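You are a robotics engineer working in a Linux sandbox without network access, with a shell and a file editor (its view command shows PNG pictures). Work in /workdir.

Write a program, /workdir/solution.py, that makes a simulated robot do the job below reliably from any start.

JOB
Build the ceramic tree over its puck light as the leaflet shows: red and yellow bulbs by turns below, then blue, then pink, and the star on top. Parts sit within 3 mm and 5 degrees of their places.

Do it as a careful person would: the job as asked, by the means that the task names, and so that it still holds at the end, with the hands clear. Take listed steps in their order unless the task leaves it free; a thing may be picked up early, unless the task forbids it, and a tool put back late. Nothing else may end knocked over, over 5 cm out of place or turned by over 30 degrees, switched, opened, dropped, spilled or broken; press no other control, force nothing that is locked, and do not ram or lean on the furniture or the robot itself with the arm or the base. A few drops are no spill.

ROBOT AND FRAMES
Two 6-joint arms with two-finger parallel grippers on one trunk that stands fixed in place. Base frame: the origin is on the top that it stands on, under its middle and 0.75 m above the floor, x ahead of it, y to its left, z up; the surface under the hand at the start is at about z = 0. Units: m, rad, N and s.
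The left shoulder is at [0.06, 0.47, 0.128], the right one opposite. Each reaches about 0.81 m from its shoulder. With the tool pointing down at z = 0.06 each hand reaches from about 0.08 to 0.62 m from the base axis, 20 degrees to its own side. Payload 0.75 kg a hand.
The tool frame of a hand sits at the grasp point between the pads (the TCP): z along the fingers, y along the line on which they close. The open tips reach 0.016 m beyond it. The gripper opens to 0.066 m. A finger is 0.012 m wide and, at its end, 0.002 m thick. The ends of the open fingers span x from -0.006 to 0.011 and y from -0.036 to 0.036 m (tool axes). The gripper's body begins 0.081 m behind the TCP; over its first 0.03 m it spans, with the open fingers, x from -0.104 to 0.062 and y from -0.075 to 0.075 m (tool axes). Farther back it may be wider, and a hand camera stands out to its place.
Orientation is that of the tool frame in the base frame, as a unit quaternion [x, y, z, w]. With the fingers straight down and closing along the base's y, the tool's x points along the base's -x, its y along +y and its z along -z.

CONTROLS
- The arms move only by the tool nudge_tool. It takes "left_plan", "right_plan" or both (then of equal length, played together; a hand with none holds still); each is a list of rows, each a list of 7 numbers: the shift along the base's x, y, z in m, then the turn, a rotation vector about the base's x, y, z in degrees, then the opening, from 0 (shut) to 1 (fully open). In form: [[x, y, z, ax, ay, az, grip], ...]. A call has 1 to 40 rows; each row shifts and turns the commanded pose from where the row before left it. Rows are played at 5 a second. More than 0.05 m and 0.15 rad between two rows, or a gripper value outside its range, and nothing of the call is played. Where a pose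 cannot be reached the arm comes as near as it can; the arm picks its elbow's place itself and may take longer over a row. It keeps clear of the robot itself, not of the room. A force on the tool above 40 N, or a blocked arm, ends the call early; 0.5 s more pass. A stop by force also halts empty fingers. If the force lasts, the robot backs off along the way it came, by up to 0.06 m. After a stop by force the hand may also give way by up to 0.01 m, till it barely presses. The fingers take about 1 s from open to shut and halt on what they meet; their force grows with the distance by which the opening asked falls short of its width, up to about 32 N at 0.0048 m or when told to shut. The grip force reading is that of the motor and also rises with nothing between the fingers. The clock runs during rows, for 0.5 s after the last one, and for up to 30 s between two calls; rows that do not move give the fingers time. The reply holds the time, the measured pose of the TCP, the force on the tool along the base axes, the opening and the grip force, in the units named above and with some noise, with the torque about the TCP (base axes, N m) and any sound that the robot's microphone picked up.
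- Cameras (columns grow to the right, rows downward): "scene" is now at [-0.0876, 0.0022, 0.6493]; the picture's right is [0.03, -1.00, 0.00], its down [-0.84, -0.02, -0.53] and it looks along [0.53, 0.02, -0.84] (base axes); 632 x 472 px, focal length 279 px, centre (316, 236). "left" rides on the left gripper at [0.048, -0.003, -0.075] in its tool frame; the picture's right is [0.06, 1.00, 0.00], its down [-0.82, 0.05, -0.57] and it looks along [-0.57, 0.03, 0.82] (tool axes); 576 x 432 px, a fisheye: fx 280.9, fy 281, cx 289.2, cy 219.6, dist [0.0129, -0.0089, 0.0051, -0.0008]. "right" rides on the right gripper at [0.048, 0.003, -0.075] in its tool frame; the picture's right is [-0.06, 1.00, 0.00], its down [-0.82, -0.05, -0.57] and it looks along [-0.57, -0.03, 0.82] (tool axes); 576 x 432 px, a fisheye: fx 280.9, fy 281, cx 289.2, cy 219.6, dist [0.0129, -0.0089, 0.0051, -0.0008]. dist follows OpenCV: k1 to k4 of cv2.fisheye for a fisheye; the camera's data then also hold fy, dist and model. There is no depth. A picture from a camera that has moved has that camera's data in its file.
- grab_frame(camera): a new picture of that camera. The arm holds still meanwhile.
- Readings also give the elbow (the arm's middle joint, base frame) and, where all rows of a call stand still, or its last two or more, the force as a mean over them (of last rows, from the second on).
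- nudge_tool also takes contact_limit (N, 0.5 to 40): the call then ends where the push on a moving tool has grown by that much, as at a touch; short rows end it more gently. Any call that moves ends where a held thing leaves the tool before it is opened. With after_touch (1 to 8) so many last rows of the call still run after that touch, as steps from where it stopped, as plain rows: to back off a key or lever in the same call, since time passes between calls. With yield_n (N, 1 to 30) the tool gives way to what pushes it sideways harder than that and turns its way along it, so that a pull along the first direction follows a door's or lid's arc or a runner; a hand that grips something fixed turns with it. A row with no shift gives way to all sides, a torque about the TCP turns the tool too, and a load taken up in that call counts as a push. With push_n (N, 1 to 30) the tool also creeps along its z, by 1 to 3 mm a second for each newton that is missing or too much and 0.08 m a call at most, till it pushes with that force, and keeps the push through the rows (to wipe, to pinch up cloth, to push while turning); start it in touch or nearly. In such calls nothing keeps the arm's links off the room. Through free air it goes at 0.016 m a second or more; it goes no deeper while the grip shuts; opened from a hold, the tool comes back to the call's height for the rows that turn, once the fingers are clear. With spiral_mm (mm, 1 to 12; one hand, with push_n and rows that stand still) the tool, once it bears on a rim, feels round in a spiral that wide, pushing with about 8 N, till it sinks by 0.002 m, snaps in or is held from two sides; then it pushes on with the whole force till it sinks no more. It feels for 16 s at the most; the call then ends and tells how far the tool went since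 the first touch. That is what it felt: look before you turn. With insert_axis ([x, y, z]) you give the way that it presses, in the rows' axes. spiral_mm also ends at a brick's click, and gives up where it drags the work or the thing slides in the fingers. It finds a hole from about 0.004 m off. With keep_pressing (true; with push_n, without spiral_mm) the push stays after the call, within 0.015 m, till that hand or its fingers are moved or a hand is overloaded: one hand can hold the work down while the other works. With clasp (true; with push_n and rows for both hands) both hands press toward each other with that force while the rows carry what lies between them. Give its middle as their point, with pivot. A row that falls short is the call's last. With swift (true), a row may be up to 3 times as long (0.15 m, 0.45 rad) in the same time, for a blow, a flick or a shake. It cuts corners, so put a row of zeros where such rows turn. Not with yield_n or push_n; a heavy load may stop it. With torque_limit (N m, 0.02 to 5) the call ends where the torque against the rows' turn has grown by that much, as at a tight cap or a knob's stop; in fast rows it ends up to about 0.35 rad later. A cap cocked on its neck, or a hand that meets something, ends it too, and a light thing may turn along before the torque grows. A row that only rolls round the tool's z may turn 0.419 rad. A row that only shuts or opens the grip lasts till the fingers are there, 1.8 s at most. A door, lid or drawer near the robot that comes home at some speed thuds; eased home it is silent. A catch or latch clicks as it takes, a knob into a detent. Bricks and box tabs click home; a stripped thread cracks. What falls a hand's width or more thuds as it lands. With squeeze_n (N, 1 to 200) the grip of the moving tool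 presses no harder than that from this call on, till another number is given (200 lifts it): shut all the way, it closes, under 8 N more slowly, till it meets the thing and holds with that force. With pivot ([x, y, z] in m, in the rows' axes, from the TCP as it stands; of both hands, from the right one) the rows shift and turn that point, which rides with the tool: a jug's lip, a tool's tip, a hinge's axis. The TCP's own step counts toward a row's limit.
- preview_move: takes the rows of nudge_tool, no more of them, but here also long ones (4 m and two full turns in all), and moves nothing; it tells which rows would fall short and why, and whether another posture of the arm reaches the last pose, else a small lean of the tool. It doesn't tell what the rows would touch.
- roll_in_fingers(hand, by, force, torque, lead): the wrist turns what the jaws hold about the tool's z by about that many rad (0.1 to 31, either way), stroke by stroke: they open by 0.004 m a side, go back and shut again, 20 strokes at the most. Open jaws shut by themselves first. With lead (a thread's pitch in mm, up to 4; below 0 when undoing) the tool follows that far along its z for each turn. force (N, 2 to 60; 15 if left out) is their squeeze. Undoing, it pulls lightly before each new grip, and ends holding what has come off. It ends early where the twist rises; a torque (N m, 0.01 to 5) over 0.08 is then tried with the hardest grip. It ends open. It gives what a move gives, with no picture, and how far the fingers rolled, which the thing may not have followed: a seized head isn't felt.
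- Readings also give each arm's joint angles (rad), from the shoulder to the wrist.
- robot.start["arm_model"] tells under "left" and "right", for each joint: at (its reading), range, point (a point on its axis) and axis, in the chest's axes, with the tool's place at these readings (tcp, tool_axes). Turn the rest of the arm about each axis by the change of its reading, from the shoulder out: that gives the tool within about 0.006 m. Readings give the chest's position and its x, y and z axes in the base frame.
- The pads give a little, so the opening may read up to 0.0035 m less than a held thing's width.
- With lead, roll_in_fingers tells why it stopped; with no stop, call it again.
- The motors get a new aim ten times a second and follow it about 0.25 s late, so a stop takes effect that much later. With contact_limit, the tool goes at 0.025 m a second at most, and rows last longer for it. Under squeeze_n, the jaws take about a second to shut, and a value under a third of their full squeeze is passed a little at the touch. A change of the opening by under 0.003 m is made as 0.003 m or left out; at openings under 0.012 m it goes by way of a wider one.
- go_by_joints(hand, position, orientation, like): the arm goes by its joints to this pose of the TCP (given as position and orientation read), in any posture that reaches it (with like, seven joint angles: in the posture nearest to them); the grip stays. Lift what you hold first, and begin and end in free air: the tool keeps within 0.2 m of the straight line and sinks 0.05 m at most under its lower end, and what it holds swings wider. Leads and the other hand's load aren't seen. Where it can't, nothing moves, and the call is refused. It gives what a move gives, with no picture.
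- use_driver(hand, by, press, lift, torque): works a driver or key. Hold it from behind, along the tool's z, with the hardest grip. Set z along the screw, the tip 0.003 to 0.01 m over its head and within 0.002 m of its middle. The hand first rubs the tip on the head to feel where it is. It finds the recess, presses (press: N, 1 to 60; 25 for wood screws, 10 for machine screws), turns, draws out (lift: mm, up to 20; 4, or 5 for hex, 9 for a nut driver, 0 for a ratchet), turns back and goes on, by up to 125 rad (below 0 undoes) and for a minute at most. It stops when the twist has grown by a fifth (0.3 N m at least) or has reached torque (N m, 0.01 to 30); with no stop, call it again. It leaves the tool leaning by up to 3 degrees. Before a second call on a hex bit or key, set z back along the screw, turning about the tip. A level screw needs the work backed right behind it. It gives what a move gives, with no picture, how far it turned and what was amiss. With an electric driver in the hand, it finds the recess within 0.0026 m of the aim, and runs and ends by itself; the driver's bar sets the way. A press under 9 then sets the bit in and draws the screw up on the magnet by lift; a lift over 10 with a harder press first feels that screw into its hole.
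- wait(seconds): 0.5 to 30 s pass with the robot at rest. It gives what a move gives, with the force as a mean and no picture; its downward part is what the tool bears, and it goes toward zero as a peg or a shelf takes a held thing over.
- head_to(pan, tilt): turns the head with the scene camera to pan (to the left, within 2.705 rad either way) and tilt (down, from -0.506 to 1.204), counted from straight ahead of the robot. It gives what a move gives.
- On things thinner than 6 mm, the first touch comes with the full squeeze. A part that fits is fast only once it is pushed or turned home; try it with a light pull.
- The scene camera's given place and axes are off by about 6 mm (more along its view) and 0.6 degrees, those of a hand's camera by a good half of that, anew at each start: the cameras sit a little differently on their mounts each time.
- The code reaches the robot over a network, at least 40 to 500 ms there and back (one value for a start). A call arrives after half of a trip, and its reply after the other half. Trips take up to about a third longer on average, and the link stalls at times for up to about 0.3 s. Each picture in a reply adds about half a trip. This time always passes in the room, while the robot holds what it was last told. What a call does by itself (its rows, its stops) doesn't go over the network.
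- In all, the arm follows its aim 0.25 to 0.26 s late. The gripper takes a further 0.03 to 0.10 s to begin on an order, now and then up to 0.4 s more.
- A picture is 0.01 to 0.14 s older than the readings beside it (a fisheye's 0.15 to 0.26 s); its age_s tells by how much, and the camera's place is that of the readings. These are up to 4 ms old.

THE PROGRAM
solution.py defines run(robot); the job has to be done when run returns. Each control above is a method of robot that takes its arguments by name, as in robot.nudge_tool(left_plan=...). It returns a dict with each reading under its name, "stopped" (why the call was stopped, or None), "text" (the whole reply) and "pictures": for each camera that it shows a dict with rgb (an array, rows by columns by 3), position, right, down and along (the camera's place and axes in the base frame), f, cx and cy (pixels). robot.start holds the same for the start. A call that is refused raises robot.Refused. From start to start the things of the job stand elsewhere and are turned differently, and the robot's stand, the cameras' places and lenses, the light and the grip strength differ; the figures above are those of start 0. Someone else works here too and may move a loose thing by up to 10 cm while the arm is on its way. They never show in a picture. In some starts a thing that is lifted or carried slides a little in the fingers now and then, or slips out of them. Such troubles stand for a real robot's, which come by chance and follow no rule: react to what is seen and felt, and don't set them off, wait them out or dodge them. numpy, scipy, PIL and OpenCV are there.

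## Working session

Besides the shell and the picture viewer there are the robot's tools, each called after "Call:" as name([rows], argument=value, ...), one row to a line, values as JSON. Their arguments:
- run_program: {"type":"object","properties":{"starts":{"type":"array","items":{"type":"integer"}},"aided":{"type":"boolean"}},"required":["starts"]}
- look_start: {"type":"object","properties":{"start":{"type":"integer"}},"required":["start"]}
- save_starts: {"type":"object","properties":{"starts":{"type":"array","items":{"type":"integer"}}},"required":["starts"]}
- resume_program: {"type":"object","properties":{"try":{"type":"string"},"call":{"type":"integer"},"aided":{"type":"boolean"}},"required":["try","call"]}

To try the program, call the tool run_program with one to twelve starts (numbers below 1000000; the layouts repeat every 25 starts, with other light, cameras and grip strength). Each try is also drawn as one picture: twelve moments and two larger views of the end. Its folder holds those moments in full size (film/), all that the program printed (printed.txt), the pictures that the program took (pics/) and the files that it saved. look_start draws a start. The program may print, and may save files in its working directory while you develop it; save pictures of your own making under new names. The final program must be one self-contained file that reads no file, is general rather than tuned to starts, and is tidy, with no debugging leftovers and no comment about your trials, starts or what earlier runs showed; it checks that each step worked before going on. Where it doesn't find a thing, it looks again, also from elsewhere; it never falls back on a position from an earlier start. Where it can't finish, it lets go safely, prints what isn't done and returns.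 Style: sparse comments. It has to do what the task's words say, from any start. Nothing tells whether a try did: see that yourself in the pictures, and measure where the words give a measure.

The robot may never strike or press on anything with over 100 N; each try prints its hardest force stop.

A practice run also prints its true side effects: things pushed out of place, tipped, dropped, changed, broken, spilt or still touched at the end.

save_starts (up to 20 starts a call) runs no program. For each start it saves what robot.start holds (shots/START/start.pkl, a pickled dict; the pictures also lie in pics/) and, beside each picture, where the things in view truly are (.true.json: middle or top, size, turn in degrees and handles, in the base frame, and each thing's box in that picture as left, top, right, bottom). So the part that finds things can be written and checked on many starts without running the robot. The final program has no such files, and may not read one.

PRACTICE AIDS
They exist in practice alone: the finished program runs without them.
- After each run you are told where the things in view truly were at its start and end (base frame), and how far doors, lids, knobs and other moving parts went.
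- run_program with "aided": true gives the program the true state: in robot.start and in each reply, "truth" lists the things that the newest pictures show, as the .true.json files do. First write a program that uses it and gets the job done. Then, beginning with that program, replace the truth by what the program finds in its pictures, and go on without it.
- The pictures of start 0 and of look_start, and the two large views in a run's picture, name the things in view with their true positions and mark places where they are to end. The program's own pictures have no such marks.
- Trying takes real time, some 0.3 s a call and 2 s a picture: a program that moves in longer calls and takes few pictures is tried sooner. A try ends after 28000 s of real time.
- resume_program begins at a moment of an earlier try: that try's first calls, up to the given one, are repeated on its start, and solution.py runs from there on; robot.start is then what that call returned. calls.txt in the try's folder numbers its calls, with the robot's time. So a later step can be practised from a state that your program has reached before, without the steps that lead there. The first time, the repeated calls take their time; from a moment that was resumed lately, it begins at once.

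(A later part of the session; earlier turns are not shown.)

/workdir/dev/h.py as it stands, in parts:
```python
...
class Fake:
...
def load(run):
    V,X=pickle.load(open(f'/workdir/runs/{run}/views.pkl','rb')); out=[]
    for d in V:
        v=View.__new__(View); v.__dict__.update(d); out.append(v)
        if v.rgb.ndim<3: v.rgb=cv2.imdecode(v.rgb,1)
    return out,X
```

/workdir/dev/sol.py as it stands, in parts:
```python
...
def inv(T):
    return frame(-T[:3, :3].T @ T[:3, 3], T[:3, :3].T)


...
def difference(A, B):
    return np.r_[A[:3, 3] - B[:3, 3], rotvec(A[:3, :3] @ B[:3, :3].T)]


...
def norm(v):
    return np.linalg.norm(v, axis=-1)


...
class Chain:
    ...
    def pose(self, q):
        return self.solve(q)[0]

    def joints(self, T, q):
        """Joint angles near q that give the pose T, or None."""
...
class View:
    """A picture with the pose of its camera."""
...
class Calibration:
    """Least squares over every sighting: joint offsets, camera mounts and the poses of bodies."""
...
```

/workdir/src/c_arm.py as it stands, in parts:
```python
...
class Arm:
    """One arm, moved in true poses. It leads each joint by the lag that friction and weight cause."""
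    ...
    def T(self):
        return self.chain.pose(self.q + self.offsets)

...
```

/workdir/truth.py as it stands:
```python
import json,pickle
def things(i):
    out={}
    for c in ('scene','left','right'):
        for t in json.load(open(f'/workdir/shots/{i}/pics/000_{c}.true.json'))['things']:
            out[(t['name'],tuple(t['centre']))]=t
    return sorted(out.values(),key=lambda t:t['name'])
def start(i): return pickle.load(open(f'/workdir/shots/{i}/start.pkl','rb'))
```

Call:
run_program(starts=[22,21,6,4,12,13,14,7], aided=true)

```text
start 22: the program ran to its end; ended at 13 s after 6 calls; force stops 0; side effects: none; picture: runs/023_start22/film.png
truly, at the start (base frame, m): puck light middle [0.169, 0.089, 0.018], turned 126.0 degrees; large tree tier middle [0.221, 0.244, 0.038], turned 79.0 degrees; red peg bulb middle [0.069, -0.276, 0.019], turned 5.0 degrees; yellow peg bulb middle [0.265, -0.369, 0.026], turned -90.0 degrees; red peg bulb middle [0.133, -0.065, 0.019], turned -10.0 degrees; yellow peg bulb middle [0.412, -0.179, 0.019], turned 50.0 degrees; red peg bulb middle [0.265, -0.243, 0.026], turned -90.0 degrees; yellow peg bulb middle [0.375, -0.145, 0.019], turned 4.0 degrees; medium tree tier middle [0.427, 0.142, 0.034], turned -84.0 degrees; blue peg bulb middle [0.105, -0.172, 0.019], turned -93.0 degrees; blue peg bulb middle [0.265, -0.327, 0.026], turned -90.0 degrees; blue peg bulb middle [0.442, -0.311, 0.019], turned 112.0 degrees; blue peg bulb middle [0.199, -0.064, 0.019], turned 149.0 degrees; blue peg bulb middle [0.112, -0.365, 0.019], turned -71.0 degrees; small tree tier middle [0.457, -0.064, 0.034], turned 162.0 degrees; pink peg bulb middle [0.36, -0.285, 0.019], turned 139.0 degrees
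truly, at the end (base frame, m): puck light middle [0.169, 0.089, 0.018], turned 126.0 degrees; large tree tier middle [0.221, 0.244, 0.038], turned 79.0 degrees; red peg bulb middle [0.069, -0.276, 0.019], turned 5.0 degrees; yellow peg bulb middle [0.265, -0.369, 0.026], turned -90.0 degrees; red peg bulb middle [0.133, -0.065, 0.019], turned -10.0 degrees; yellow peg bulb middle [0.412, -0.179, 0.019], turned 50.0 degrees; red peg bulb middle [0.265, -0.243, 0.026], turned -90.0 degrees; yellow peg bulb middle [0.375, -0.145, 0.019], turned 4.0 degrees; medium tree tier middle [0.427, 0.142, 0.034], turned -84.0 degrees; blue peg bulb middle [0.105, -0.172, 0.019], turned -93.0 degrees; blue peg bulb middle [0.265, -0.327, 0.026], turned -90.0 degrees; blue peg bulb middle [0.442, -0.311, 0.019], turned 112.0 degrees; blue peg bulb middle [0.199, -0.064, 0.019], turned 149.0 degrees; blue peg bulb middle [0.112, -0.365, 0.019], turned -71.0 degrees; small tree tier middle [0.457, -0.064, 0.034], turned 162.0 degrees; pink peg bulb middle [0.36, -0.285, 0.019], turned 139.0 degrees
Traceback (most recent call last):
  File "solution.py", line 2370, in run
    try: _run(robot)
         ~~~~^^^^^^^
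  File "solution.py", line 2286, in run
    job.attempt(steps[0][1])
    ~~~~~~~~~~~^^^^^^^^^^^^^
  File "solution.py", line 2362, in attempt
    _attempt(self, logged)
    ~~~~~~~~^^^^^^^^^^^^^^
  File "solution.py", line 2274, in attempt
    if step():
       ~~~~^^
  File "solution.py", line 2358, in logged
    try: r = step()
             ~~~~^^
  File "solution.py", line 2061, in calibrate
    return self.study(arm, tier, 0.035, 0.09 + 0.6 * tier.radius, 4, sides)
           ~~~~~~~~~~^^^^^^^^^^^^^^^^^^^^^^^^^^^^^^^^^^^^^^^^^^^^^^^^^^^^^^
  File "solution.py", line 2050, in study
    if self.sight(self.look_at(arm, apply(thing.T, height * UP), distance, turn, pitch), thing):
                  ~~~~~~~~~~~~^^^^^^^^^^^^^^^^^^^^^^^^^^^^^^^^^^^^^^^^^^^^^^^^^^^^^^^^^
  File "solution.py", line 1483, in look_at
    return arm.look()
           ~~~~~~~~^^
  File "solution.py", line 2306, in _logged
    p0, t0 = self.place, self.reply['time']; v = _look(self); got = self.reply
                                                 ~~~~~^^^^^^
  File "solution.py", line 656, in look
    self.read(self.robot.grab_frame(camera=self.side))
    ~~~~~~~~~^^^^^^^^^^^^^^^^^^^^^^^^^^^^^^^^^^^^^^^^^
  File "solution.py", line 498, in read
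    q = np.array(reply[self.side + '_joint angles'])[Chain.JOINTS]
                 ~~~~~^^^^^^^^^^^^^^^^^^^^^^^^^^^^^
KeyError: 'left_joint angles'

start 21: the program ran to its end; ended at 12 s after 6 calls; force stops 0; side effects: none; picture: runs/023_start21/film.png
truly, at the start (base frame, m): puck light middle [0.124, -0.014, 0.018], turned 13.0 degrees; large tree tier middle [0.403, 0.295, 0.038], turned 163.0 degrees; red peg bulb middle [0.223, -0.327, 0.026], turned -90.0 degrees; yellow peg bulb middle [0.333, -0.419, 0.019], turned 46.0 degrees; red peg bulb middle [0.223, -0.201, 0.026], turned -90.0 degrees; yellow peg bulb middle [0.344, -0.281, 0.006], turned -89.0 degrees; red peg bulb middle [0.265, -0.243, 0.026], turned -90.0 degrees; yellow peg bulb middle [0.295, -0.15, 0.006], turned -179.0 degrees; medium tree tier middle [0.401, 0.103, 0.034], turned -88.0 degrees; blue peg bulb middle [0.103, -0.162, 0.019], turned 153.0 degrees; blue peg bulb middle [0.265, -0.327, 0.026], turned -90.0 degrees; blue peg bulb middle [0.394, -0.263, 0.019], turned 132.0 degrees; blue peg bulb middle [0.264, -0.148, 0.006], turned -178.0 degrees; blue peg bulb middle [0.102, -0.35, 0.019], turned -31.0 degrees; small tree tier middle [0.455, -0.149, 0.034], turned -109.0 degrees; pink peg bulb middle [0.361, -0.183, 0.019], turned -15.0 degrees
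truly, at the end (base frame, m): puck light middle [0.124, -0.014, 0.018], turned 13.0 degrees; large tree tier middle [0.403, 0.295, 0.038], turned 163.0 degrees; red peg bulb middle [0.223, -0.327, 0.026], turned -90.0 degrees; yellow peg bulb middle [0.333, -0.419, 0.019], turned 46.0 degrees; red peg bulb middle [0.223, -0.201, 0.026], turned -90.0 degrees; yellow peg bulb middle [0.344, -0.281, 0.006], turned -89.0 degrees; red peg bulb middle [0.265, -0.243, 0.026], turned -90.0 degrees; yellow peg bulb middle [0.295, -0.15, 0.006], turned -179.0 degrees; medium tree tier middle [0.401, 0.103, 0.034], turned -88.0 degrees; blue peg bulb middle [0.103, -0.162, 0.019], turned 153.0 degrees; blue peg bulb middle [0.265, -0.327, 0.026], turned -90.0 degrees; blue peg bulb middle [0.394, -0.263, 0.019], turned 132.0 degrees; blue peg bulb middle [0.264, -0.148, 0.006], turned -178.0 degrees; blue peg bulb middle [0.102, -0.35, 0.019], turned -31.0 degrees; small tree tier middle [0.455, -0.149, 0.034], turned -109.0 degrees; pink peg bulb middle [0.361, -0.183, 0.019], turned -15.0 degrees
Traceback (most recent call last):
  File "solution.py", line 2370, in run
    try: _run(robot)
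         ~~~~^^^^^^^
  File "solution.py", line 2286, in run
    job.attempt(steps[0][1])
    ~~~~~~~~~~~^^^^^^^^^^^^^
  File "solution.py", line 2362, in attempt
    _attempt(self, logged)
    ~~~~~~~~^^^^^^^^^^^^^^
  File "solution.py", line 2274, in attempt
    if step():
       ~~~~^^
  File "solution.py", line 2358, in logged
    try: r = step()
             ~~~~^^
  File "solution.py", line 2061, in calibrate
    return self.study(arm, tier, 0.035, 0.09 + 0.6 * tier.radius, 4, sides)
           ~~~~~~~~~~^^^^^^^^^^^^^^^^^^^^^^^^^^^^^^^^^^^^^^^^^^^^^^^^^^^^^^
  File "solution.py", line 2050, in study
    if self.sight(self.look_at(arm, apply(thing.T, height * UP), distance, turn, pitch), thing):
                  ~~~~~~~~~~~~^^^^^^^^^^^^^^^^^^^^^^^^^^^^^^^^^^^^^^^^^^^^^^^^^^^^^^^^^
  File "solution.py", line 1483, in look_at
    return arm.look()
           ~~~~~~~~^^
  File "solution.py", line 2306, in _logged
    p0, t0 = self.place, self.reply['time']; v = _look(self); got = self.reply
                                                 ~~~~~^^^^^^
  File "solution.py", line 656, in look
    self.read(self.robot.grab_frame(camera=self.side))
    ~~~~~~~~~^^^^^^^^^^^^^^^^^^^^^^^^^^^^^^^^^^^^^^^^^
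  File "solution.py", line 498, in read
    q = np.array(reply[self.side + '_joint angles'])[Chain.JOINTS]
                 ~~~~~^^^^^^^^^^^^^^^^^^^^^^^^^^^^^
KeyError: 'left_joint angles'

start 6: the program ran to its end; ended at 15 s after 6 calls; force stops 0; side effects: none; picture: runs/023_start6/film.png
truly, at the start (base frame, m): puck light middle [0.147, -0.118, 0.018], turned -170.0 degrees; large tree tier middle [0.245, 0.144, 0.038], turned 0.0 degrees; red peg bulb middle [0.223, -0.327, 0.026], turned -90.0 degrees; yellow peg bulb middle [0.289, -0.45, 0.019], turned -158.0 degrees; red peg bulb middle [0.286, -0.144, 0.019], turned -130.0 degrees; yellow peg bulb middle [0.426, -0.292, 0.019], turned -140.0 degrees; red peg bulb middle [0.265, -0.243, 0.026], turned -90.0 degrees; yellow peg bulb middle [0.357, -0.167, 0.019], turned 173.0 degrees; medium tree tier middle [0.418, 0.113, 0.034], turned -73.0 degrees; blue peg bulb middle [0.142, -0.261, 0.019], turned -27.0 degrees; blue peg bulb middle [0.265, -0.327, 0.026], turned -90.0 degrees; blue peg bulb middle [0.307, -0.327, 0.026], turned -90.0 degrees; blue peg bulb middle [0.265, -0.201, 0.026], turned -90.0 degrees; blue peg bulb middle [0.223, -0.369, 0.026], turned -90.0 degrees; small tree tier middle [0.448, -0.166, 0.034], turned -47.0 degrees; pink peg bulb middle [0.357, -0.263, 0.006], turned 88.0 degrees
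truly, at the end (base frame, m): puck light middle [0.147, -0.118, 0.018], turned -170.0 degrees; large tree tier middle [0.245, 0.144, 0.038], turned 0.0 degrees; red peg bulb middle [0.223, -0.327, 0.026], turned -90.0 degrees; yellow peg bulb middle [0.289, -0.45, 0.019], turned -158.0 degrees; red peg bulb middle [0.286, -0.144, 0.019], turned -130.0 degrees; yellow peg bulb middle [0.426, -0.292, 0.019], turned -140.0 degrees; red peg bulb middle [0.265, -0.243, 0.026], turned -90.0 degrees; yellow peg bulb middle [0.357, -0.167, 0.019], turned 173.0 degrees; medium tree tier middle [0.418, 0.113, 0.034], turned -73.0 degrees; blue peg bulb middle [0.142, -0.261, 0.019], turned -27.0 degrees; blue peg bulb middle [0.265, -0.327, 0.026], turned -90.0 degrees; blue peg bulb middle [0.307, -0.327, 0.026], turned -90.0 degrees; blue peg bulb middle [0.265, -0.201, 0.026], turned -90.0 degrees; blue peg bulb middle [0.223, -0.369, 0.026], turned -90.0 degrees; small tree tier middle [0.448, -0.166, 0.034], turned -47.0 degrees; pink peg bulb middle [0.357, -0.263, 0.006], turned 88.0 degrees
Traceback (most recent call last):
  File "solution.py", line 2370, in run
    try: _run(robot)
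         ~~~~^^^^^^^
  File "solution.py", line 2286, in run
    job.attempt(steps[0][1])
    ~~~~~~~~~~~^^^^^^^^^^^^^
  File "solution.py", line 2362, in attempt
    _attempt(self, logged)
    ~~~~~~~~^^^^^^^^^^^^^^
  File "solution.py", line 2274, in attempt
    if step():
       ~~~~^^
  File "solution.py", line 2358, in logged
    try: r = step()
             ~~~~^^
  File "solution.py", line 2061, in calibrate
    return self.study(arm, tier, 0.035, 0.09 + 0.6 * tier.radius, 4, sides)
           ~~~~~~~~~~^^^^^^^^^^^^^^^^^^^^^^^^^^^^^^^^^^^^^^^^^^^^^^^^^^^^^^
  File "solution.py", line 2050, in study
    if self.sight(self.look_at(arm, apply(thing.T, height * UP), distance, turn, pitch), thing):
                  ~~~~~~~~~~~~^^^^^^^^^^^^^^^^^^^^^^^^^^^^^^^^^^^^^^^^^^^^^^^^^^^^^^^^^
  File "solution.py", line 1483, in look_at
    return arm.look()
           ~~~~~~~~^^
  File "solution.py", line 2306, in _logged
    p0, t0 = self.place, self.reply['time']; v = _look(self); got = self.reply
                                                 ~~~~~^^^^^^
  File "solution.py", line 656, in look
    self.read(self.robot.grab_frame(camera=self.side))
    ~~~~~~~~~^^^^^^^^^^^^^^^^^^^^^^^^^^^^^^^^^^^^^^^^^
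  File "solution.py", line 498, in read
    q = np.array(reply[self.side + '_joint angles'])[Chain.JOINTS]
                 ~~~~~^^^^^^^^^^^^^^^^^^^^^^^^^^^^^
KeyError: 'left_joint angles'

start 4: the program ran to its end; ended at 12 s after 6 calls; force stops 0; side effects: none; picture: runs/023_start4/film.png
truly, at the start (base frame, m): puck light middle [0.084, -0.027, 0.018], turned 31.0 degrees; large tree tier middle [0.28, 0.343, 0.038], turned 113.0 degrees; red peg bulb middle [0.079, -0.262, 0.019], turned -88.0 degrees; yellow peg bulb middle [0.265, -0.369, 0.026], turned -90.0 degrees; red peg bulb middle [0.183, -0.077, 0.019], turned 153.0 degrees; yellow peg bulb middle [0.401, -0.284, 0.019], turned -124.0 degrees; red peg bulb middle [0.265, -0.243, 0.026], turned -90.0 degrees; yellow peg bulb middle [0.333, -0.141, 0.019], turned -59.0 degrees; medium tree tier middle [0.301, 0.132, 0.034], turned -64.0 degrees; blue peg bulb middle [0.079, -0.127, 0.019], turned 176.0 degrees; blue peg bulb middle [0.265, -0.327, 0.026], turned -90.0 degrees; blue peg bulb middle [0.47, -0.26, 0.019], turned 146.0 degrees; blue peg bulb middle [0.239, -0.163, 0.019], turned -106.0 degrees; blue peg bulb middle [0.17, -0.387, 0.006], turned -51.0 degrees; small tree tier middle [0.438, -0.11, 0.034], turned -77.0 degrees; pink peg bulb middle [0.307, -0.243, 0.026], turned -90.0 degrees
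truly, at the end (base frame, m): puck light middle [0.084, -0.027, 0.018], turned 31.0 degrees; large tree tier middle [0.28, 0.343, 0.038], turned 113.0 degrees; red peg bulb middle [0.079, -0.262, 0.019], turned -88.0 degrees; yellow peg bulb middle [0.265, -0.369, 0.026], turned -90.0 degrees; red peg bulb middle [0.183, -0.077, 0.019], turned 153.0 degrees; yellow peg bulb middle [0.401, -0.284, 0.019], turned -124.0 degrees; red peg bulb middle [0.265, -0.243, 0.026], turned -90.0 degrees; yellow peg bulb middle [0.333, -0.141, 0.019], turned -59.0 degrees; medium tree tier middle [0.301, 0.132, 0.034], turned -64.0 degrees; blue peg bulb middle [0.079, -0.127, 0.019], turned 176.0 degrees; blue peg bulb middle [0.265, -0.327, 0.026], turned -90.0 degrees; blue peg bulb middle [0.47, -0.26, 0.019], turned 146.0 degrees; blue peg bulb middle [0.239, -0.163, 0.019], turned -106.0 degrees; blue peg bulb middle [0.17, -0.387, 0.006], turned -51.0 degrees; small tree tier middle [0.438, -0.11, 0.034], turned -77.0 degrees; pink peg bulb middle [0.307, -0.243, 0.026], turned -90.0 degrees
Traceback (most recent call last):
  File "solution.py", line 2370, in run
    try: _run(robot)
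         ~~~~^^^^^^^
  File "solution.py", line 2286, in run
    job.attempt(steps[0][1])
    ~~~~~~~~~~~^^^^^^^^^^^^^
  File "solution.py", line 2362, in attempt
    _attempt(self, logged)
    ~~~~~~~~^^^^^^^^^^^^^^
  File "solution.py", line 2274, in attempt
    if step():
       ~~~~^^
  File "solution.py", line 2358, in logged
    try: r = step()
             ~~~~^^
  File "solution.py", line 2061, in calibrate
    return self.study(arm, tier, 0.035, 0.09 + 0.6 * tier.radius, 4, sides)
           ~~~~~~~~~~^^^^^^^^^^^^^^^^^^^^^^^^^^^^^^^^^^^^^^^^^^^^^^^^^^^^^^
  File "solution.py", line 2050, in study
    if self.sight(self.look_at(arm, apply(thing.T, height * UP), distance, turn, pitch), thing):
                  ~~~~~~~~~~~~^^^^^^^^^^^^^^^^^^^^^^^^^^^^^^^^^^^^^^^^^^^^^^^^^^^^^^^^^
  File "solution.py", line 1483, in look_at
    return arm.look()
           ~~~~~~~~^^
  File "solution.py", line 2306, in _logged
    p0, t0 = self.place, self.reply['time']; v = _look(self); got = self.reply
                                                 ~~~~~^^^^^^
  File "solution.py", line 656, in look
    self.read(self.robot.grab_frame(camera=self.side))
    ~~~~~~~~~^^^^^^^^^^^^^^^^^^^^^^^^^^^^^^^^^^^^^^^^^
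  File "solution.py", line 498, in read
    q = np.array(reply[self.side + '_joint angles'])[Chain.JOINTS]
                 ~~~~~^^^^^^^^^^^^^^^^^^^^^^^^^^^^^
KeyError: 'left_joint angles'

start 12: the program ran to its end; ended at 13 s after 6 calls; force stops 0; side effects: none; picture: runs/023_start12/film.png
truly, at the start (base frame, m): puck light middle [0.219, 0.108, 0.018], turned -25.0 degrees; large tree tier middle [0.188, 0.29, 0.038], turned -80.0 degrees; red peg bulb middle [0.061, -0.189, 0.019], turned -97.0 degrees; yellow peg bulb middle [0.344, -0.45, 0.019], turned -46.0 degrees; red peg bulb middle [0.164, -0.105, 0.019], turned -150.0 degrees; yellow peg bulb middle [0.307, -0.285, 0.026], turned -90.0 degrees; red peg bulb middle [0.265, -0.243, 0.026], turned -90.0 degrees; yellow peg bulb middle [0.214, -0.081, 0.019], turned -88.0 degrees; medium tree tier middle [0.423, 0.11, 0.034], turned -75.0 degrees; blue peg bulb middle [0.16, -0.272, 0.019], turned -136.0 degrees; blue peg bulb middle [0.265, -0.327, 0.026], turned -90.0 degrees; blue peg bulb middle [0.387, -0.256, 0.019], turned 100.0 degrees; blue peg bulb middle [0.265, -0.201, 0.026], turned -90.0 degrees; blue peg bulb middle [0.223, -0.414, 0.019], turned -107.0 degrees; small tree tier middle [0.17, -0.007, 0.034], turned 75.0 degrees; pink peg bulb middle [0.307, -0.243, 0.026], turned -90.0 degrees
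truly, at the end (base frame, m): puck light middle [0.219, 0.108, 0.018], turned -25.0 degrees; large tree tier middle [0.188, 0.29, 0.038], turned -80.0 degrees; red peg bulb middle [0.061, -0.189, 0.019], turned -97.0 degrees; yellow peg bulb middle [0.344, -0.45, 0.019], turned -46.0 degrees; red peg bulb middle [0.164, -0.105, 0.019], turned -150.0 degrees; yellow peg bulb middle [0.307, -0.285, 0.026], turned -90.0 degrees; red peg bulb middle [0.265, -0.243, 0.026], turned -90.0 degrees; yellow peg bulb middle [0.214, -0.081, 0.019], turned -88.0 degrees; medium tree tier middle [0.423, 0.11, 0.034], turned -75.0 degrees; blue peg bulb middle [0.16, -0.272, 0.019], turned -136.0 degrees; blue peg bulb middle [0.265, -0.327, 0.026], turned -90.0 degrees; blue peg bulb middle [0.387, -0.256, 0.019], turned 100.0 degrees; blue peg bulb middle [0.265, -0.201, 0.026], turned -90.0 degrees; blue peg bulb middle [0.223, -0.414, 0.019], turned -107.0 degrees; small tree tier middle [0.17, -0.007, 0.034], turned 75.0 degrees; pink peg bulb middle [0.307, -0.243, 0.026], turned -90.0 degrees
Traceback (most recent call last):
  File "solution.py", line 2370, in run
    try: _run(robot)
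         ~~~~^^^^^^^
  File "solution.py", line 2286, in run
    job.attempt(steps[0][1])
    ~~~~~~~~~~~^^^^^^^^^^^^^
  File "solution.py", line 2362, in attempt
    _attempt(self, logged)
    ~~~~~~~~^^^^^^^^^^^^^^
  File "solution.py", line 2274, in attempt
    if step():
       ~~~~^^
  File "solution.py", line 2358, in logged
    try: r = step()
             ~~~~^^
  File "solution.py", line 2061, in calibrate
    return self.study(arm, tier, 0.035, 0.09 + 0.6 * tier.radius, 4, sides)
           ~~~~~~~~~~^^^^^^^^^^^^^^^^^^^^^^^^^^^^^^^^^^^^^^^^^^^^^^^^^^^^^^
  File "solution.py", line 2050, in study
    if self.sight(self.look_at(arm, apply(thing.T, height * UP), distance, turn, pitch), thing):
                  ~~~~~~~~~~~~^^^^^^^^^^^^^^^^^^^^^^^^^^^^^^^^^^^^^^^^^^^^^^^^^^^^^^^^^
  File "solution.py", line 1483, in look_at
    return arm.look()
           ~~~~~~~~^^
  File "solution.py", line 2306, in _logged
    p0, t0 = self.place, self.reply['time']; v = _look(self); got = self.reply
                                                 ~~~~~^^^^^^
  File "solution.py", line 656, in look
    self.read(self.robot.grab_frame(camera=self.side))
    ~~~~~~~~~^^^^^^^^^^^^^^^^^^^^^^^^^^^^^^^^^^^^^^^^^
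  File "solution.py", line 498, in read
    q = np.array(reply[self.side + '_joint angles'])[Chain.JOINTS]
                 ~~~~~^^^^^^^^^^^^^^^^^^^^^^^^^^^^^
KeyError: 'left_joint angles'

start 13: the program ran to its end; ended at 14 s after 6 calls; force stops 0; side effects: none; picture: runs/023_start13/film.png
truly, at the start (base frame, m): puck light middle [0.208, -0.124, 0.018], turned 139.0 degrees; large tree tier middle [0.16, 0.166, 0.038], turned 165.0 degrees; red peg bulb middle [0.273, -0.327, 0.026], turned -90.0 degrees; yellow peg bulb middle [0.315, -0.369, 0.026], turned -90.0 degrees; red peg bulb middle [0.403, -0.156, 0.019], turned -93.0 degrees; yellow peg bulb middle [0.357, -0.285, 0.026], turned -90.0 degrees; red peg bulb middle [0.315, -0.243, 0.026], turned -90.0 degrees; yellow peg bulb middle [0.285, -0.157, 0.019], turned 118.0 degrees; medium tree tier middle [0.445, 0.098, 0.034], turned -99.0 degrees; blue peg bulb middle [0.138, -0.117, 0.019], turned -43.0 degrees; blue peg bulb middle [0.315, -0.327, 0.026], turned -90.0 degrees; blue peg bulb middle [0.475, -0.344, 0.019], turned -12.0 degrees; blue peg bulb middle [0.315, -0.201, 0.026], turned -90.0 degrees; blue peg bulb middle [0.22, -0.417, 0.019], turned 121.0 degrees; small tree tier middle [0.488, -0.143, 0.034], turned -75.0 degrees; pink peg bulb middle [0.426, -0.253, 0.006], turned 92.0 degrees
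truly, at the end (base frame, m): puck light middle [0.208, -0.124, 0.018], turned 139.0 degrees; large tree tier middle [0.16, 0.166, 0.038], turned 165.0 degrees; red peg bulb middle [0.273, -0.327, 0.026], turned -90.0 degrees; yellow peg bulb middle [0.315, -0.369, 0.026], turned -90.0 degrees; red peg bulb middle [0.403, -0.156, 0.019], turned -93.0 degrees; yellow peg bulb middle [0.357, -0.285, 0.026], turned -90.0 degrees; red peg bulb middle [0.315, -0.243, 0.026], turned -90.0 degrees; yellow peg bulb middle [0.285, -0.157, 0.019], turned 118.0 degrees; medium tree tier middle [0.445, 0.098, 0.034], turned -99.0 degrees; blue peg bulb middle [0.138, -0.117, 0.019], turned -43.0 degrees; blue peg bulb middle [0.315, -0.327, 0.026], turned -90.0 degrees; blue peg bulb middle [0.475, -0.344, 0.019], turned -12.0 degrees; blue peg bulb middle [0.315, -0.201, 0.026], turned -90.0 degrees; blue peg bulb middle [0.22, -0.417, 0.019], turned 121.0 degrees; small tree tier middle [0.488, -0.143, 0.034], turned -75.0 degrees; pink peg bulb middle [0.426, -0.253, 0.006], turned 92.0 degrees
Traceback (most recent call last):
  File "solution.py", line 2370, in run
    try: _run(robot)
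         ~~~~^^^^^^^
  File "solution.py", line 2286, in run
    job.attempt(steps[0][1])
    ~~~~~~~~~~~^^^^^^^^^^^^^
  File "solution.py", line 2362, in attempt
    _attempt(self, logged)
    ~~~~~~~~^^^^^^^^^^^^^^
  File "solution.py", line 2274, in attempt
    if step():
       ~~~~^^
  File "solution.py", line 2358, in logged
    try: r = step()
             ~~~~^^
  File "solution.py", line 2061, in calibrate
    return self.study(arm, tier, 0.035, 0.09 + 0.6 * tier.radius, 4, sides)
           ~~~~~~~~~~^^^^^^^^^^^^^^^^^^^^^^^^^^^^^^^^^^^^^^^^^^^^^^^^^^^^^^
  File "solution.py", line 2050, in study
    if self.sight(self.look_at(arm, apply(thing.T, height * UP), distance, turn, pitch), thing):
                  ~~~~~~~~~~~~^^^^^^^^^^^^^^^^^^^^^^^^^^^^^^^^^^^^^^^^^^^^^^^^^^^^^^^^^
  File "solution.py", line 1483, in look_at
    return arm.look()
           ~~~~~~~~^^
  File "solution.py", line 2306, in _logged
    p0, t0 = self.place, self.reply['time']; v = _look(self); got = self.reply
                                                 ~~~~~^^^^^^
  File "solution.py", line 656, in look
    self.read(self.robot.grab_frame(camera=self.side))
    ~~~~~~~~~^^^^^^^^^^^^^^^^^^^^^^^^^^^^^^^^^^^^^^^^^
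  File "solution.py", line 498, in read
    q = np.array(reply[self.side + '_joint angles'])[Chain.JOINTS]
                 ~~~~~^^^^^^^^^^^^^^^^^^^^^^^^^^^^^
KeyError: 'left_joint angles'

start 14: the program ran to its end; ended at 14 s after 6 calls; force stops 0; side effects: none; picture: runs/023_start14/film.png
truly, at the start (base frame, m): puck light middle [0.126, 0.015, 0.018], turned 157.0 degrees; large tree tier middle [0.235, 0.26, 0.038], turned 103.0 degrees; red peg bulb middle [0.14, -0.296, 0.019], turned -3.0 degrees; yellow peg bulb middle [0.313, -0.447, 0.019], turned -68.0 degrees; red peg bulb middle [0.222, -0.14, 0.019], turned -157.0 degrees; yellow peg bulb middle [0.312, -0.298, 0.026], turned -90.0 degrees; red peg bulb middle [0.27, -0.256, 0.026], turned -90.0 degrees; yellow peg bulb middle [0.351, -0.209, 0.006], turned -103.0 degrees; medium tree tier middle [0.44, 0.086, 0.034], turned -75.0 degrees; blue peg bulb middle [0.137, -0.257, 0.019], turned -41.0 degrees; blue peg bulb middle [0.271, -0.34, 0.026], turned -90.0 degrees; blue peg bulb middle [0.313, -0.34, 0.026], turned -90.0 degrees; blue peg bulb middle [0.27, -0.214, 0.026], turned -90.0 degrees; blue peg bulb middle [0.186, -0.4, 0.019], turned -115.0 degrees; small tree tier middle [0.44, -0.204, 0.034], turned -75.0 degrees; pink peg bulb middle [0.351, -0.158, 0.019], turned -137.0 degrees
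truly, at the end (base frame, m): puck light middle [0.126, 0.015, 0.018], turned 157.0 degrees; large tree tier middle [0.235, 0.26, 0.038], turned 103.0 degrees; red peg bulb middle [0.14, -0.296, 0.019], turned -3.0 degrees; yellow peg bulb middle [0.313, -0.447, 0.019], turned -68.0 degrees; red peg bulb middle [0.222, -0.14, 0.019], turned -157.0 degrees; yellow peg bulb middle [0.312, -0.298, 0.026], turned -90.0 degrees; red peg bulb middle [0.27, -0.256, 0.026], turned -90.0 degrees; yellow peg bulb middle [0.351, -0.209, 0.006], turned -103.0 degrees; medium tree tier middle [0.44, 0.086, 0.034], turned -75.0 degrees; blue peg bulb middle [0.137, -0.257, 0.019], turned -41.0 degrees; blue peg bulb middle [0.271, -0.34, 0.026], turned -90.0 degrees; blue peg bulb middle [0.313, -0.34, 0.026], turned -90.0 degrees; blue peg bulb middle [0.27, -0.214, 0.026], turned -90.0 degrees; blue peg bulb middle [0.186, -0.4, 0.019], turned -115.0 degrees; small tree tier middle [0.44, -0.204, 0.034], turned -75.0 degrees; pink peg bulb middle [0.351, -0.158, 0.019], turned -137.0 degrees
Traceback (most recent call last):
  File "solution.py", line 2370, in run
    try: _run(robot)
         ~~~~^^^^^^^
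  File "solution.py", line 2286, in run
    job.attempt(steps[0][1])
    ~~~~~~~~~~~^^^^^^^^^^^^^
  File "solution.py", line 2362, in attempt
    _attempt(self, logged)
    ~~~~~~~~^^^^^^^^^^^^^^
  File "solution.py", line 2274, in attempt
    if step():
       ~~~~^^
  File "solution.py", line 2358, in logged
    try: r = step()
             ~~~~^^
  File "solution.py", line 2061, in calibrate
    return self.study(arm, tier, 0.035, 0.09 + 0.6 * tier.radius, 4, sides)
           ~~~~~~~~~~^^^^^^^^^^^^^^^^^^^^^^^^^^^^^^^^^^^^^^^^^^^^^^^^^^^^^^
  File "solution.py", line 2050, in study
    if self.sight(self.look_at(arm, apply(thing.T, height * UP), distance, turn, pitch), thing):
                  ~~~~~~~~~~~~^^^^^^^^^^^^^^^^^^^^^^^^^^^^^^^^^^^^^^^^^^^^^^^^^^^^^^^^^
  File "solution.py", line 1483, in look_at
    return arm.look()
           ~~~~~~~~^^
  File "solution.py", line 2306, in _logged
    p0, t0 = self.place, self.reply['time']; v = _look(self); got = self.reply
                                                 ~~~~~^^^^^^
  File "solution.py", line 656, in look
    self.read(self.robot.grab_frame(camera=self.side))
    ~~~~~~~~~^^^^^^^^^^^^^^^^^^^^^^^^^^^^^^^^^^^^^^^^^
  File "solution.py", line 498, in read
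    q = np.array(reply[self.side + '_joint angles'])[Chain.JOINTS]
                 ~~~~~^^^^^^^^^^^^^^^^^^^^^^^^^^^^^
KeyError: 'left_joint angles'

start 7: the program ran to its end; ended at 14 s after 6 calls; force stops 0; side effects: none; picture: runs/023_start7/film.png
truly, at the start (base frame, m): puck light middle [0.164, -0.099, 0.018], turned 7.0 degrees; large tree tier middle [0.181, 0.17, 0.038], turned -125.0 degrees; red peg bulb middle [0.155, -0.317, 0.019], turned 174.0 degrees; yellow peg bulb middle [0.265, -0.369, 0.026], turned -90.0 degrees; red peg bulb middle [0.093, -0.097, 0.019], turned 142.0 degrees; yellow peg bulb middle [0.426, -0.272, 0.019], turned 77.0 degrees; red peg bulb middle [0.265, -0.243, 0.026], turned -90.0 degrees; yellow peg bulb middle [0.336, -0.175, 0.006], turned 89.0 degrees; medium tree tier middle [0.405, 0.202, 0.034], turned 74.0 degrees; blue peg bulb middle [0.139, -0.209, 0.019], turned -94.0 degrees; blue peg bulb middle [0.265, -0.327, 0.026], turned -90.0 degrees; blue peg bulb middle [0.419, -0.334, 0.019], turned 137.0 degrees; blue peg bulb middle [0.265, -0.201, 0.026], turned -90.0 degrees; blue peg bulb middle [0.123, -0.362, 0.006], turned -4.0 degrees; small tree tier middle [0.455, -0.075, 0.034], turned -78.0 degrees; pink peg bulb middle [0.307, -0.243, 0.026], turned -90.0 degrees
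truly, at the end (base frame, m): puck light middle [0.164, -0.099, 0.018], turned 7.0 degrees; large tree tier middle [0.181, 0.17, 0.038], turned -125.0 degrees; red peg bulb middle [0.155, -0.317, 0.019], turned 174.0 degrees; yellow peg bulb middle [0.265, -0.369, 0.026], turned -90.0 degrees; red peg bulb middle [0.093, -0.097, 0.019], turned 142.0 degrees; yellow peg bulb middle [0.426, -0.272, 0.019], turned 77.0 degrees; red peg bulb middle [0.265, -0.243, 0.026], turned -90.0 degrees; yellow peg bulb middle [0.336, -0.175, 0.006], turned 89.0 degrees; medium tree tier middle [0.405, 0.202, 0.034], turned 74.0 degrees; blue peg bulb middle [0.139, -0.209, 0.019], turned -94.0 degrees; blue peg bulb middle [0.265, -0.327, 0.026], turned -90.0 degrees; blue peg bulb middle [0.419, -0.334, 0.019], turned 137.0 degrees; blue peg bulb middle [0.265, -0.201, 0.026], turned -90.0 degrees; blue peg bulb middle [0.123, -0.362, 0.006], turned -4.0 degrees; small tree tier middle [0.455, -0.075, 0.034], turned -78.0 degrees; pink peg bulb middle [0.307, -0.243, 0.026], turned -90.0 degrees
Traceback (most recent call last):
  File "solution.py", line 2370, in run
    try: _run(robot)
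         ~~~~^^^^^^^
  File "solution.py", line 2286, in run
    job.attempt(steps[0][1])
    ~~~~~~~~~~~^^^^^^^^^^^^^
  File "solution.py", line 2362, in attempt
    _attempt(self, logged)
    ~~~~~~~~^^^^^^^^^^^^^^
  File "solution.py", line 2274, in attempt
    if step():
       ~~~~^^
  File "solution.py", line 2358, in logged
    try: r = step()
             ~~~~^^
  File "solution.py", line 2061, in calibrate
    return self.study(arm, tier, 0.035, 0.09 + 0.6 * tier.radius, 4, sides)
           ~~~~~~~~~~^^^^^^^^^^^^^^^^^^^^^^^^^^^^^^^^^^^^^^^^^^^^^^^^^^^^^^
  File "solution.py", line 2050, in study
    if self.sight(self.look_at(arm, apply(thing.T, height * UP), distance, turn, pitch), thing):
                  ~~~~~~~~~~~~^^^^^^^^^^^^^^^^^^^^^^^^^^^^^^^^^^^^^^^^^^^^^^^^^^^^^^^^^
  File "solution.py", line 1483, in look_at
    return arm.look()
           ~~~~~~~~^^
  File "solution.py", line 2306, in _logged
    p0, t0 = self.place, self.reply['time']; v = _look(self); got = self.reply
                                                 ~~~~~^^^^^^
  File "solution.py", line 656, in look
    self.read(self.robot.grab_frame(camera=self.side))
    ~~~~~~~~~^^^^^^^^^^^^^^^^^^^^^^^^^^^^^^^^^^^^^^^^^
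  File "solution.py", line 498, in read
    q = np.array(reply[self.side + '_joint angles'])[Chain.JOINTS]
                 ~~~~~^^^^^^^^^^^^^^^^^^^^^^^^^^^^^
KeyError: 'left_joint angles'
```

```bash
cd /workdir/dev && ls ../runs/020_start5/pics | head -6; cat ../runs/020_start5/pics/$(ls ../runs/020_start5/pics | grep json | sed -n 8p); echo; cat > t51.py <<'EOF'
from h import *
import glob,json
for run in ('020_start5','020_start3'):
    V,X=load(run); st=start(int(run.split('start')[1])); cal=Calibration(); A={s:Arm(Fake(st),s,cal) for s in('left','right')}
    F=sorted(glob.glob(f'/workdir/runs/{run}/pics/*.json')); F=[f for f in F if 'scene' not in f and 'true' not in f and '/000' not in f]
    print(len(V),len(F)); out=[]
    for v,f in zip(V,F):
        j=json.load(open(f)); a=A[v.side]; d=np.array(j['position'])-(a.chain.pose(v.q)@a.nominal_mount)[:3,3]
        out.append(round(float(norm(d))*1000,1))
    print(out)
EOF
python3 t51.py
```

```text
000_left.json
000_left.png
000_right.json
000_right.png
000_scene.json
000_scene.png
{"position": [0.1444, 0.3082, 0.1986], "right": [0.8327, 0.549, -0.0722], "down": [0.2812, -0.3068, 0.9093], "along": [0.4771, -0.7775, -0.4099], "f": 280.9, "cx": 289.2, "cy": 219.6, "fy": 281.0, "dist": [0.0129, -0.0089, 0.0051, -0.0008], "model": "fisheye", "age_s": 0.204}
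111 111
[0.6, 0.7, 0.8, 0.6, 2.7, 0.7, 0.6, 0.7, 0.8, 0.8, 0.3, 0.7, 0.8, 0.3, 0.2, 0.6, 0.3, 1.0, 0.6, 0.6, 0.7, 0.9, 0.4, 0.9, 0.7, 0.6, 0.7, 0.6, 0.7, 0.8, 0.6, 0.9, 0.5, 1.1, 0.4, 0.5, 1.0, 1.2, 0.2, 0.5, 0.6, 0.7, 0.8, 0.5, 0.7, 1.4, 1.2, 0.8, 0.9, 0.7, 0.2, 0.3, 0.3, 0.6, 0.3, 0.8, 0.8, 0.5, 1.3, 0.7, 0.8, 0.7, 1.1, 0.2, 0.3, 0.8, 0.8, 0.5, 0.5, 0.2, 0.2, 0.1, 1.2, 1.2, 0.6, 1.3, 1.3, 1.0, 0.3, 0.5, 0.9, 0.5, 0.5, 0.1, 0.1, 0.7, 0.4, 0.6, 0.5, 0.6, 0.6, 0.8, 0.6, 0.8, 0.7, 0.8, 0.4, 1.7, 0.1, 0.6, 1.5, 0.7, 0.5, 0.8, 0.3, 0.3, 0.7, 0.2, 0.1, 0.9, 0.3]
119 119
[0.5, 0.1, 0.4, 0.1, 0.2, 0.3, 1.3, 1.2, 0.8, 1.0, 0.5, 0.9, 0.2, 1.2, 0.5, 0.6, 0.7, 0.6, 0.6, 0.5, 0.7, 0.6, 1.3, 1.1, 1.0, 1.0, 0.5, 0.6, 0.6, 0.4, 0.5, 0.3, 0.7, 0.6, 0.8, 0.3, 0.3, 0.7, 1.1, 1.9, 2.1, 0.2, 1.2, 1.7, 1.1, 1.6, 1.3, 0.4, 0.5, 0.6, 0.7, 0.6, 0.8, 0.3, 1.0, 1.2, 1.0, 0.2, 0.4, 0.2, 0.3, 0.5, 0.2, 0.2, 0.6, 0.6, 1.0, 0.3, 0.9, 0.7, 1.0, 0.4, 0.3, 0.6, 0.8, 1.3, 1.3, 0.6, 0.6, 0.4, 0.1, 0.5, 0.2, 1.0, 0.4, 1.7, 0.7, 0.5, 1.5, 1.1, 0.7, 1.4, 0.4, 0.6, 1.1, 0.9, 0.7, 1.6, 1.5, 1.1, 0.7, 0.6, 1.1, 0.6, 0.9, 1.1, 0.7, 0.4, 1.4, 0.1, 1.0, 0.1, 0.6, 1.2, 0.8, 0.3, 0.2, 0.8, 0.4]
```

```bash
cd /workdir/dev && cat > t51.py <<'EOF'
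from h import *
import glob,json
np.set_printoptions(precision=1)
for run in ('020_start3',):
    V,X=load(run); st=start(int(run.split('start')[1])); cal=Calibration(); A={s:Arm(Fake(st),s,cal) for s in('left','right')}
    F=sorted(glob.glob(f'/workdir/runs/{run}/pics/*.json')); F=[f for f in F if 'scene' not in f and 'true' not in f and '/000' not in f]
    for v,f in list(zip(V,F))[:64]:
        j=json.load(open(f)); j['rgb']=None; a=A[v.side]; T=View(j).T@inv(a.nominal_mount); d=difference(T,a.chain.pose(v.q))
        q=a.chain.joints(T,v.q); M=[m for m in X['moves'] if m['time']<=v.time and m['side']==v.side and len(m['path'])][-1]
        last=M['path'][-1]-([M['q0']]+[p for p in M['path'] if np.abs(p-M['path'][-1]).max()>1e-6])[-1]
        print(v.tag[:14].ljust(14),'d',d[:3]*1000,'dq',(q-v.q)*1000,'way',np.sign(last).astype(int), 'elb %.2f'%v.q[2])
EOF
python3 t51.py; grep -m3 -n "nudge" ../runs/020_start3/calls.txt | cut -c1-300
```

```text
look_at/study  d [ 0.2 -0.3 -0.2] dq [ 1.   2.3 -2.  -2.3  1.4  1.1] way [ 1  1 -1 -1 -1 -1] elb 1.78
look_at/study  d [-0.2  0.1 -0.2] dq [-0.5  0.6 -0.3  1.7  1.   0. ] way [ 1 -1  1 -1 -1  1] elb 1.85
look_at/study  d [-0.1 -0.  -0.2] dq [ 3.  -0.5  1.  -4.7 -1.8  3. ] way [-1 -1  1  1 -1 -1] elb 1.85
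look_at/study  d [-0.   0.  -0.1] dq [ 3.4  1.3 -1.2 -7.   2.3  5.2] way [ 1 -1  1 -1 -1  1] elb 2.39
look_at/study  d [-0.  -0.  -0.1] dq [ 0.9  1.8 -2.8 -2.5  2.7  1. ] way [ 1  1 -1 -1  1 -1] elb 0.87
look_at/study  d [0.2 0.2 0.1] dq [-0.4  0.6 -1.5 -0.1  1.6  0.1] way [ 1  1  1 -1 -1  1] elb 0.85
look_at/study  d [0.2 0.3 1.3] dq [ 0.7  1.7 -7.4 -1.5  4.6 -0.7] way [ 1  1 -1  1  1 -1] elb 0.70
look_at/study  d [-1.1 -0.2 -0.2] dq [ 2.3 -4.8  8.5 -4.  -4.5  1.1] way [-1 -1  1  1 -1 -1] elb 1.03
look_at/study  d [-0.1 -0.6 -0.1] dq [-1.9 -1.4  2.2  2.8 -0.2 -2.9] way [ 1 -1  1 -1 -1  1] elb 1.04
look_at/study  d [-0.9 -0.4  0.1] dq [ 2.5 -1.9  0.9 -7.8  3.9  5.9] way [-1 -1  1  1 -1 -1] elb 1.80
look_at/study  d [-0.4  0.1 -0. ] dq [ 1.9  0.5 -0.9 -2.9  1.7  1.6] way [ 1  1 -1  1  1  1] elb 1.47
look_at/study  d [-0.7 -0.5 -0.3] dq [ 2.2 -2.8  4.6 -4.  -2.9  1.2] way [-1  1  1  1  1 -1] elb 1.46
look_at/survey d [-0.1  0.  -0.2] dq [ 0.6  0.3  0.5 -0.7 -0.4  0. ] way [-1 -1  1 -1  1  1] elb 2.05
look_at/survey d [-0.9 -0.2 -0.7] dq [ 4.7 -2.7  4.7 -4.2 -3.1  5.4] way [-1 -1  1  1  1 -1] elb 2.17
look_at/survey d [-0.  -0.3  0. ] dq [-2.3 -0.9  1.   2.9 -0.4 -4.1] way [ 1  1 -1  1  1  1] elb 1.99
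look_at/inspec d [-0.5  0.1 -0.1] dq [ 2.2  1.1 -1.2 -1.8  2.3  2.1] way [ 1  1 -1 -1 -1 -1] elb 1.82
look_at/inspec d [-0.4  0.4 -0.2] dq [ 3.3  2.5 -2.  -2.6  1.7  2. ] way [ 1 -1  1  1 -1  1] elb 2.17
look_at/inspec d [-0.5  0.2 -0. ] dq [ 5.   1.  -0.7 -2.1  1.4  5. ] way [-1 -1  1  1  1 -1] elb 2.47
look_at/inspec d [ 0.4 -0.2  0.2] dq [-1.8  1.4 -2.1  1.2  1.3 -3.2] way [-1  1 -1  1 -1  1] elb 2.20
look_at/inspec d [-0.3  0.3  0.1] dq [ 1.6 -0.2 -0.1 -1.2  1.1  0.1] way [ 1  1 -1  1  1 -1] elb 1.58
look_at/inspec d [-0.6  0.5  0.2] dq [ 1.4  0.5 -1.5  0.3  2.3  0.5] way [ 1  1 -1 -1  1 -1] elb 1.37
look_at/inspec d [-0.6 -0.  -0.1] dq [ 1.5 -0.5  0.9 -2.1  1.1  0.5] way [ 1  1 -1  1 -1 -1] elb 1.04
look_at/inspec d [-1.4 -0.8 -0. ] dq [ 2.8  0.9 -1.2  1.7  6.7  1.4] way [ 1 -1  1 -1  1  1] elb 1.88
approach/pick  d [-0.8  0.5 -0.4] dq [ 3.1  2.9 -2.3 -1.5  1.2  2.8] way [-1  1  1  1 -1 -1] elb 1.98
look_at/inspec d [-0.8  0.4 -0.3] dq [ 3.3  2.8 -2.7 -1.8  2.6  1.8] way [ 1 -1 -1  1  1  1] elb 1.89
approach/pick  d [-0.8 -0.  -0. ] dq [ 4.   1.5 -2.1 -3.5  3.6  4.2] way [ 1  1  1  1 -1 -1] elb 1.97
aim/lower      d [-0.4  0.1 -0.1] dq [ 1.3  0.9 -1.3 -1.4  2.1  1.9] way [ 1  1  1  1 -1 -1] elb 1.25
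install/fit_pu d [-0.5  0.3 -0.1] dq [ 1.7  1.2 -1.8 -1.2  2.   0.8] way [-1 -1 -1  1  1 -1] elb 1.26
look_at/inspec d [ 0.2 -0.3 -0.2] dq [ 1.3  2.9 -2.6 -2.3  2.1  2.1] way [ 1  1 -1  1 -1 -1] elb 1.78
approach/pick  d [-0.  -0.1 -0.4] dq [ 1.2  2.1 -1.3 -1.8  1.4  2.7] way [ 1 -1  1 -1 -1  1] elb 2.06
install/fit_ti d [-0.  -0.4 -0.2] dq [ 1.4  2.4 -2.2 -1.8  2.   2.1] way [ 1 -1 -1  1  1  1] elb 2.07
aim/lower      d [ 0.2 -0.1 -0. ] dq [ 0.1  3.2 -5.9 -1.   4.2 -0.5] way [-1  1 -1  1  1 -1] elb 0.67
install/fit_ti d [ 0.1 -0.4 -0.6] dq [ 0.5  2.2 -2.  -1.  -0.3 -0.8] way [-1  1 -1  1  1 -1] elb 0.67
look_at/fit_ti d [-0.5 -0.1  0.1] dq [ 1.9 -0.6  0.3 -2.5  1.   0.4] way [ 1  1 -1  1 -1 -1] elb 1.29
look_at/fit_ti d [-0.6 -0.1 -0.2] dq [ 2.5 -3.4  5.6 -4.2 -4.5  0.5] way [-1  1 -1  1  1 -1] elb 1.09
look_at/fit_ti d [ 0.1 -0.1  0.1] dq [-0.6 -0.4  0.1  0.8 -0.1 -1.5] way [ 1 -1  1 -1 -1  1] elb 1.10
approach/pick  d [-0.1  0.2  0.1] dq [-0.   0.8 -1.1  1.3  1.1 -1.6] way [-1 -1  1  1 -1 -1] elb 2.58
look_at/inspec d [-0.7  0.1 -0.2] dq [ 3.1  1.2 -1.1 -2.8  1.9  3.2] way [-1 -1  1  1 -1  1] elb 2.07
approach/pick  d [-0.9 -0.8 -0.3] dq [ 3.3 -3.2  3.  -1.9 -4.8  0.7] way [ 1 -1  1  1 -1 -1] elb 2.51
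aim/lower      d [-1.4 -0.1 -0.6] dq [ 3.5 -0.3  4.2 -2.7 -0.3  4.7] way [ 1  1 -1 -1  1  1] elb 0.79
install/fit_or d [-1.5 -0.2 -0.6] dq [ 4.2 -1.4  6.8 -4.4 -1.3  5.3] way [-1 -1 -1 -1  1 -1] elb 0.88
approach/pick  d [ 0.2 -0.1  0. ] dq [-0.3  0.7 -1.4 -0.   1.1 -1.4] way [ 1  1 -1  1 -1 -1] elb 0.87
aim/lower      d [-0.3 -0.8 -0.4] dq [  0.3 -13.2  26.2  -1.3 -18.2  -0.8] way [-1 -1  1 -1 -1 -1] elb 0.68
install/fit_or d [-0.6 -1.2 -0.7] dq [  0.3 -18.5  37.4  -1.4 -22.8  -1.1] way [ 1  1 -1  1  1  1] elb 0.58
approach/pick  d [-0.5  1.1 -0. ] dq [ 1.8  0.8 -0.9  1.5 -2.7  1.8] way [-1  1  1 -1 -1  1] elb 1.94
aim/lower      d [-1.1 -0.8 -0.3] dq [  1.8  -8.4  15.9  -2.8 -10.4   2.1] way [ 1  1  1  1 -1 -1] elb 0.99
install/fit_or d [-0.8 -0.1 -0.3] dq [  2.5  -7.9  15.   -3.7 -13.    1.5] way [ 1 -1 -1 -1  1  1] elb 0.95
approach/pick  d [-0.1  0.3 -0. ] dq [ 1.1  0.8 -1.2 -0.9  1.4  1.1] way [-1  1  1  1 -1  1] elb 1.63
aim/lower      d [ 0.3 -0.2  0.2] dq [-1.1 -0.8  0.6  0.8 -0.1 -2.3] way [-1  1  1  1 -1 -1] elb 1.46
install/fit_or d [ 0.6  0.1 -0.1] dq [-1.3  0.2 -0.1  0.5 -1.4 -2.5] way [-1 -1 -1  1  1 -1] elb 1.46
approach/pick  d [-0.3  0.5  0.1] dq [ 2.7  0.8 -1.2 -1.6  1.2  2.6] way [-1  1  1 -1 -1  1] elb 2.14
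aim/lower      d [-0.6  0.1 -0.1] dq [ 1.8  0.5 -0.5 -0.9  1.8  2.3] way [ 1  1 -1  1  1 -1] elb 1.67
install/fit_or d [-0.9 -0.2 -0. ] dq [ 2.4  0.2 -0.3 -1.7  3.8  0.5] way [ 1 -1 -1 -1  1  1] elb 1.68
approach/pick  d [ 0.2 -0.1  0. ] dq [-0.5  1.1 -1.2 -0.1  0.7 -2.4] way [ 1  1  1  1 -1 -1] elb 2.32
aim/lower      d [-0.8  0.2 -0.2] dq [ 2.9 -1.5  3.1 -3.2 -2.5  3.6] way [ 1  1  1 -1 -1  1] elb 1.45
install/fit_or d [-1.  -0.  -0.2] dq [ 3.4 -2.2  3.9 -4.2 -2.1  2.9] way [ 1 -1 -1 -1  1  1] elb 1.47
look_at/fit_bu d [-1.  0. -0.] dq [ 3.2 -1.8  2.  -3.8 -0.8  2.1] way [ 1 -1 -1  1 -1  1] elb 1.44
look_at/fit_bu d [-0.2 -0.2 -0. ] dq [ 0.4  0.2 -0.3 -0.4  2.1  0. ] way [ 1 -1  1 -1 -1  1] elb 1.45
look_at/inspec d [ 0.1 -0.2 -0.3] dq [ 0.5  2.  -2.3 -1.   1.9  0.2] way [ 1  1 -1 -1  1 -1] elb 1.23
approach/pick  d [-0.   0.1 -0.3] dq [ 0.7  1.6 -1.5 -2.1  2.9  1.5] way [ 1 -1  1 -1 -1  1] elb 1.73
install/fit_ti d [-0.1 -0.1 -0.1] dq [ 0.8  1.3 -1.8 -1.1  2.7  1.3] way [-1 -1 -1  1  1 -1] elb 1.73
aim/lower      d [-0.1 -0.2  0. ] dq [ 1.3  2.6 -5.1 -3.1  3.8  1.6] way [-1 -1  1  1 -1 -1] elb 0.79
aim/lower      d [0.1 0.1 0.1] dq [ 0.8  0.6 -1.7 -3.4  1.8  0.3] way [ 1 -1  1 -1 -1  1] elb 0.91
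aim/lower      d [-0.   0.1 -0.2] dq [ 0.9  1.2 -1.6 -2.8  2.2  1.4] way [ 1  1 -1 -1  1  1] elb 0.80
1:1 3.9 s nudge_tool
2:2 5.6 s nudge_tool
4:4 10.0 s nudge_tool
```

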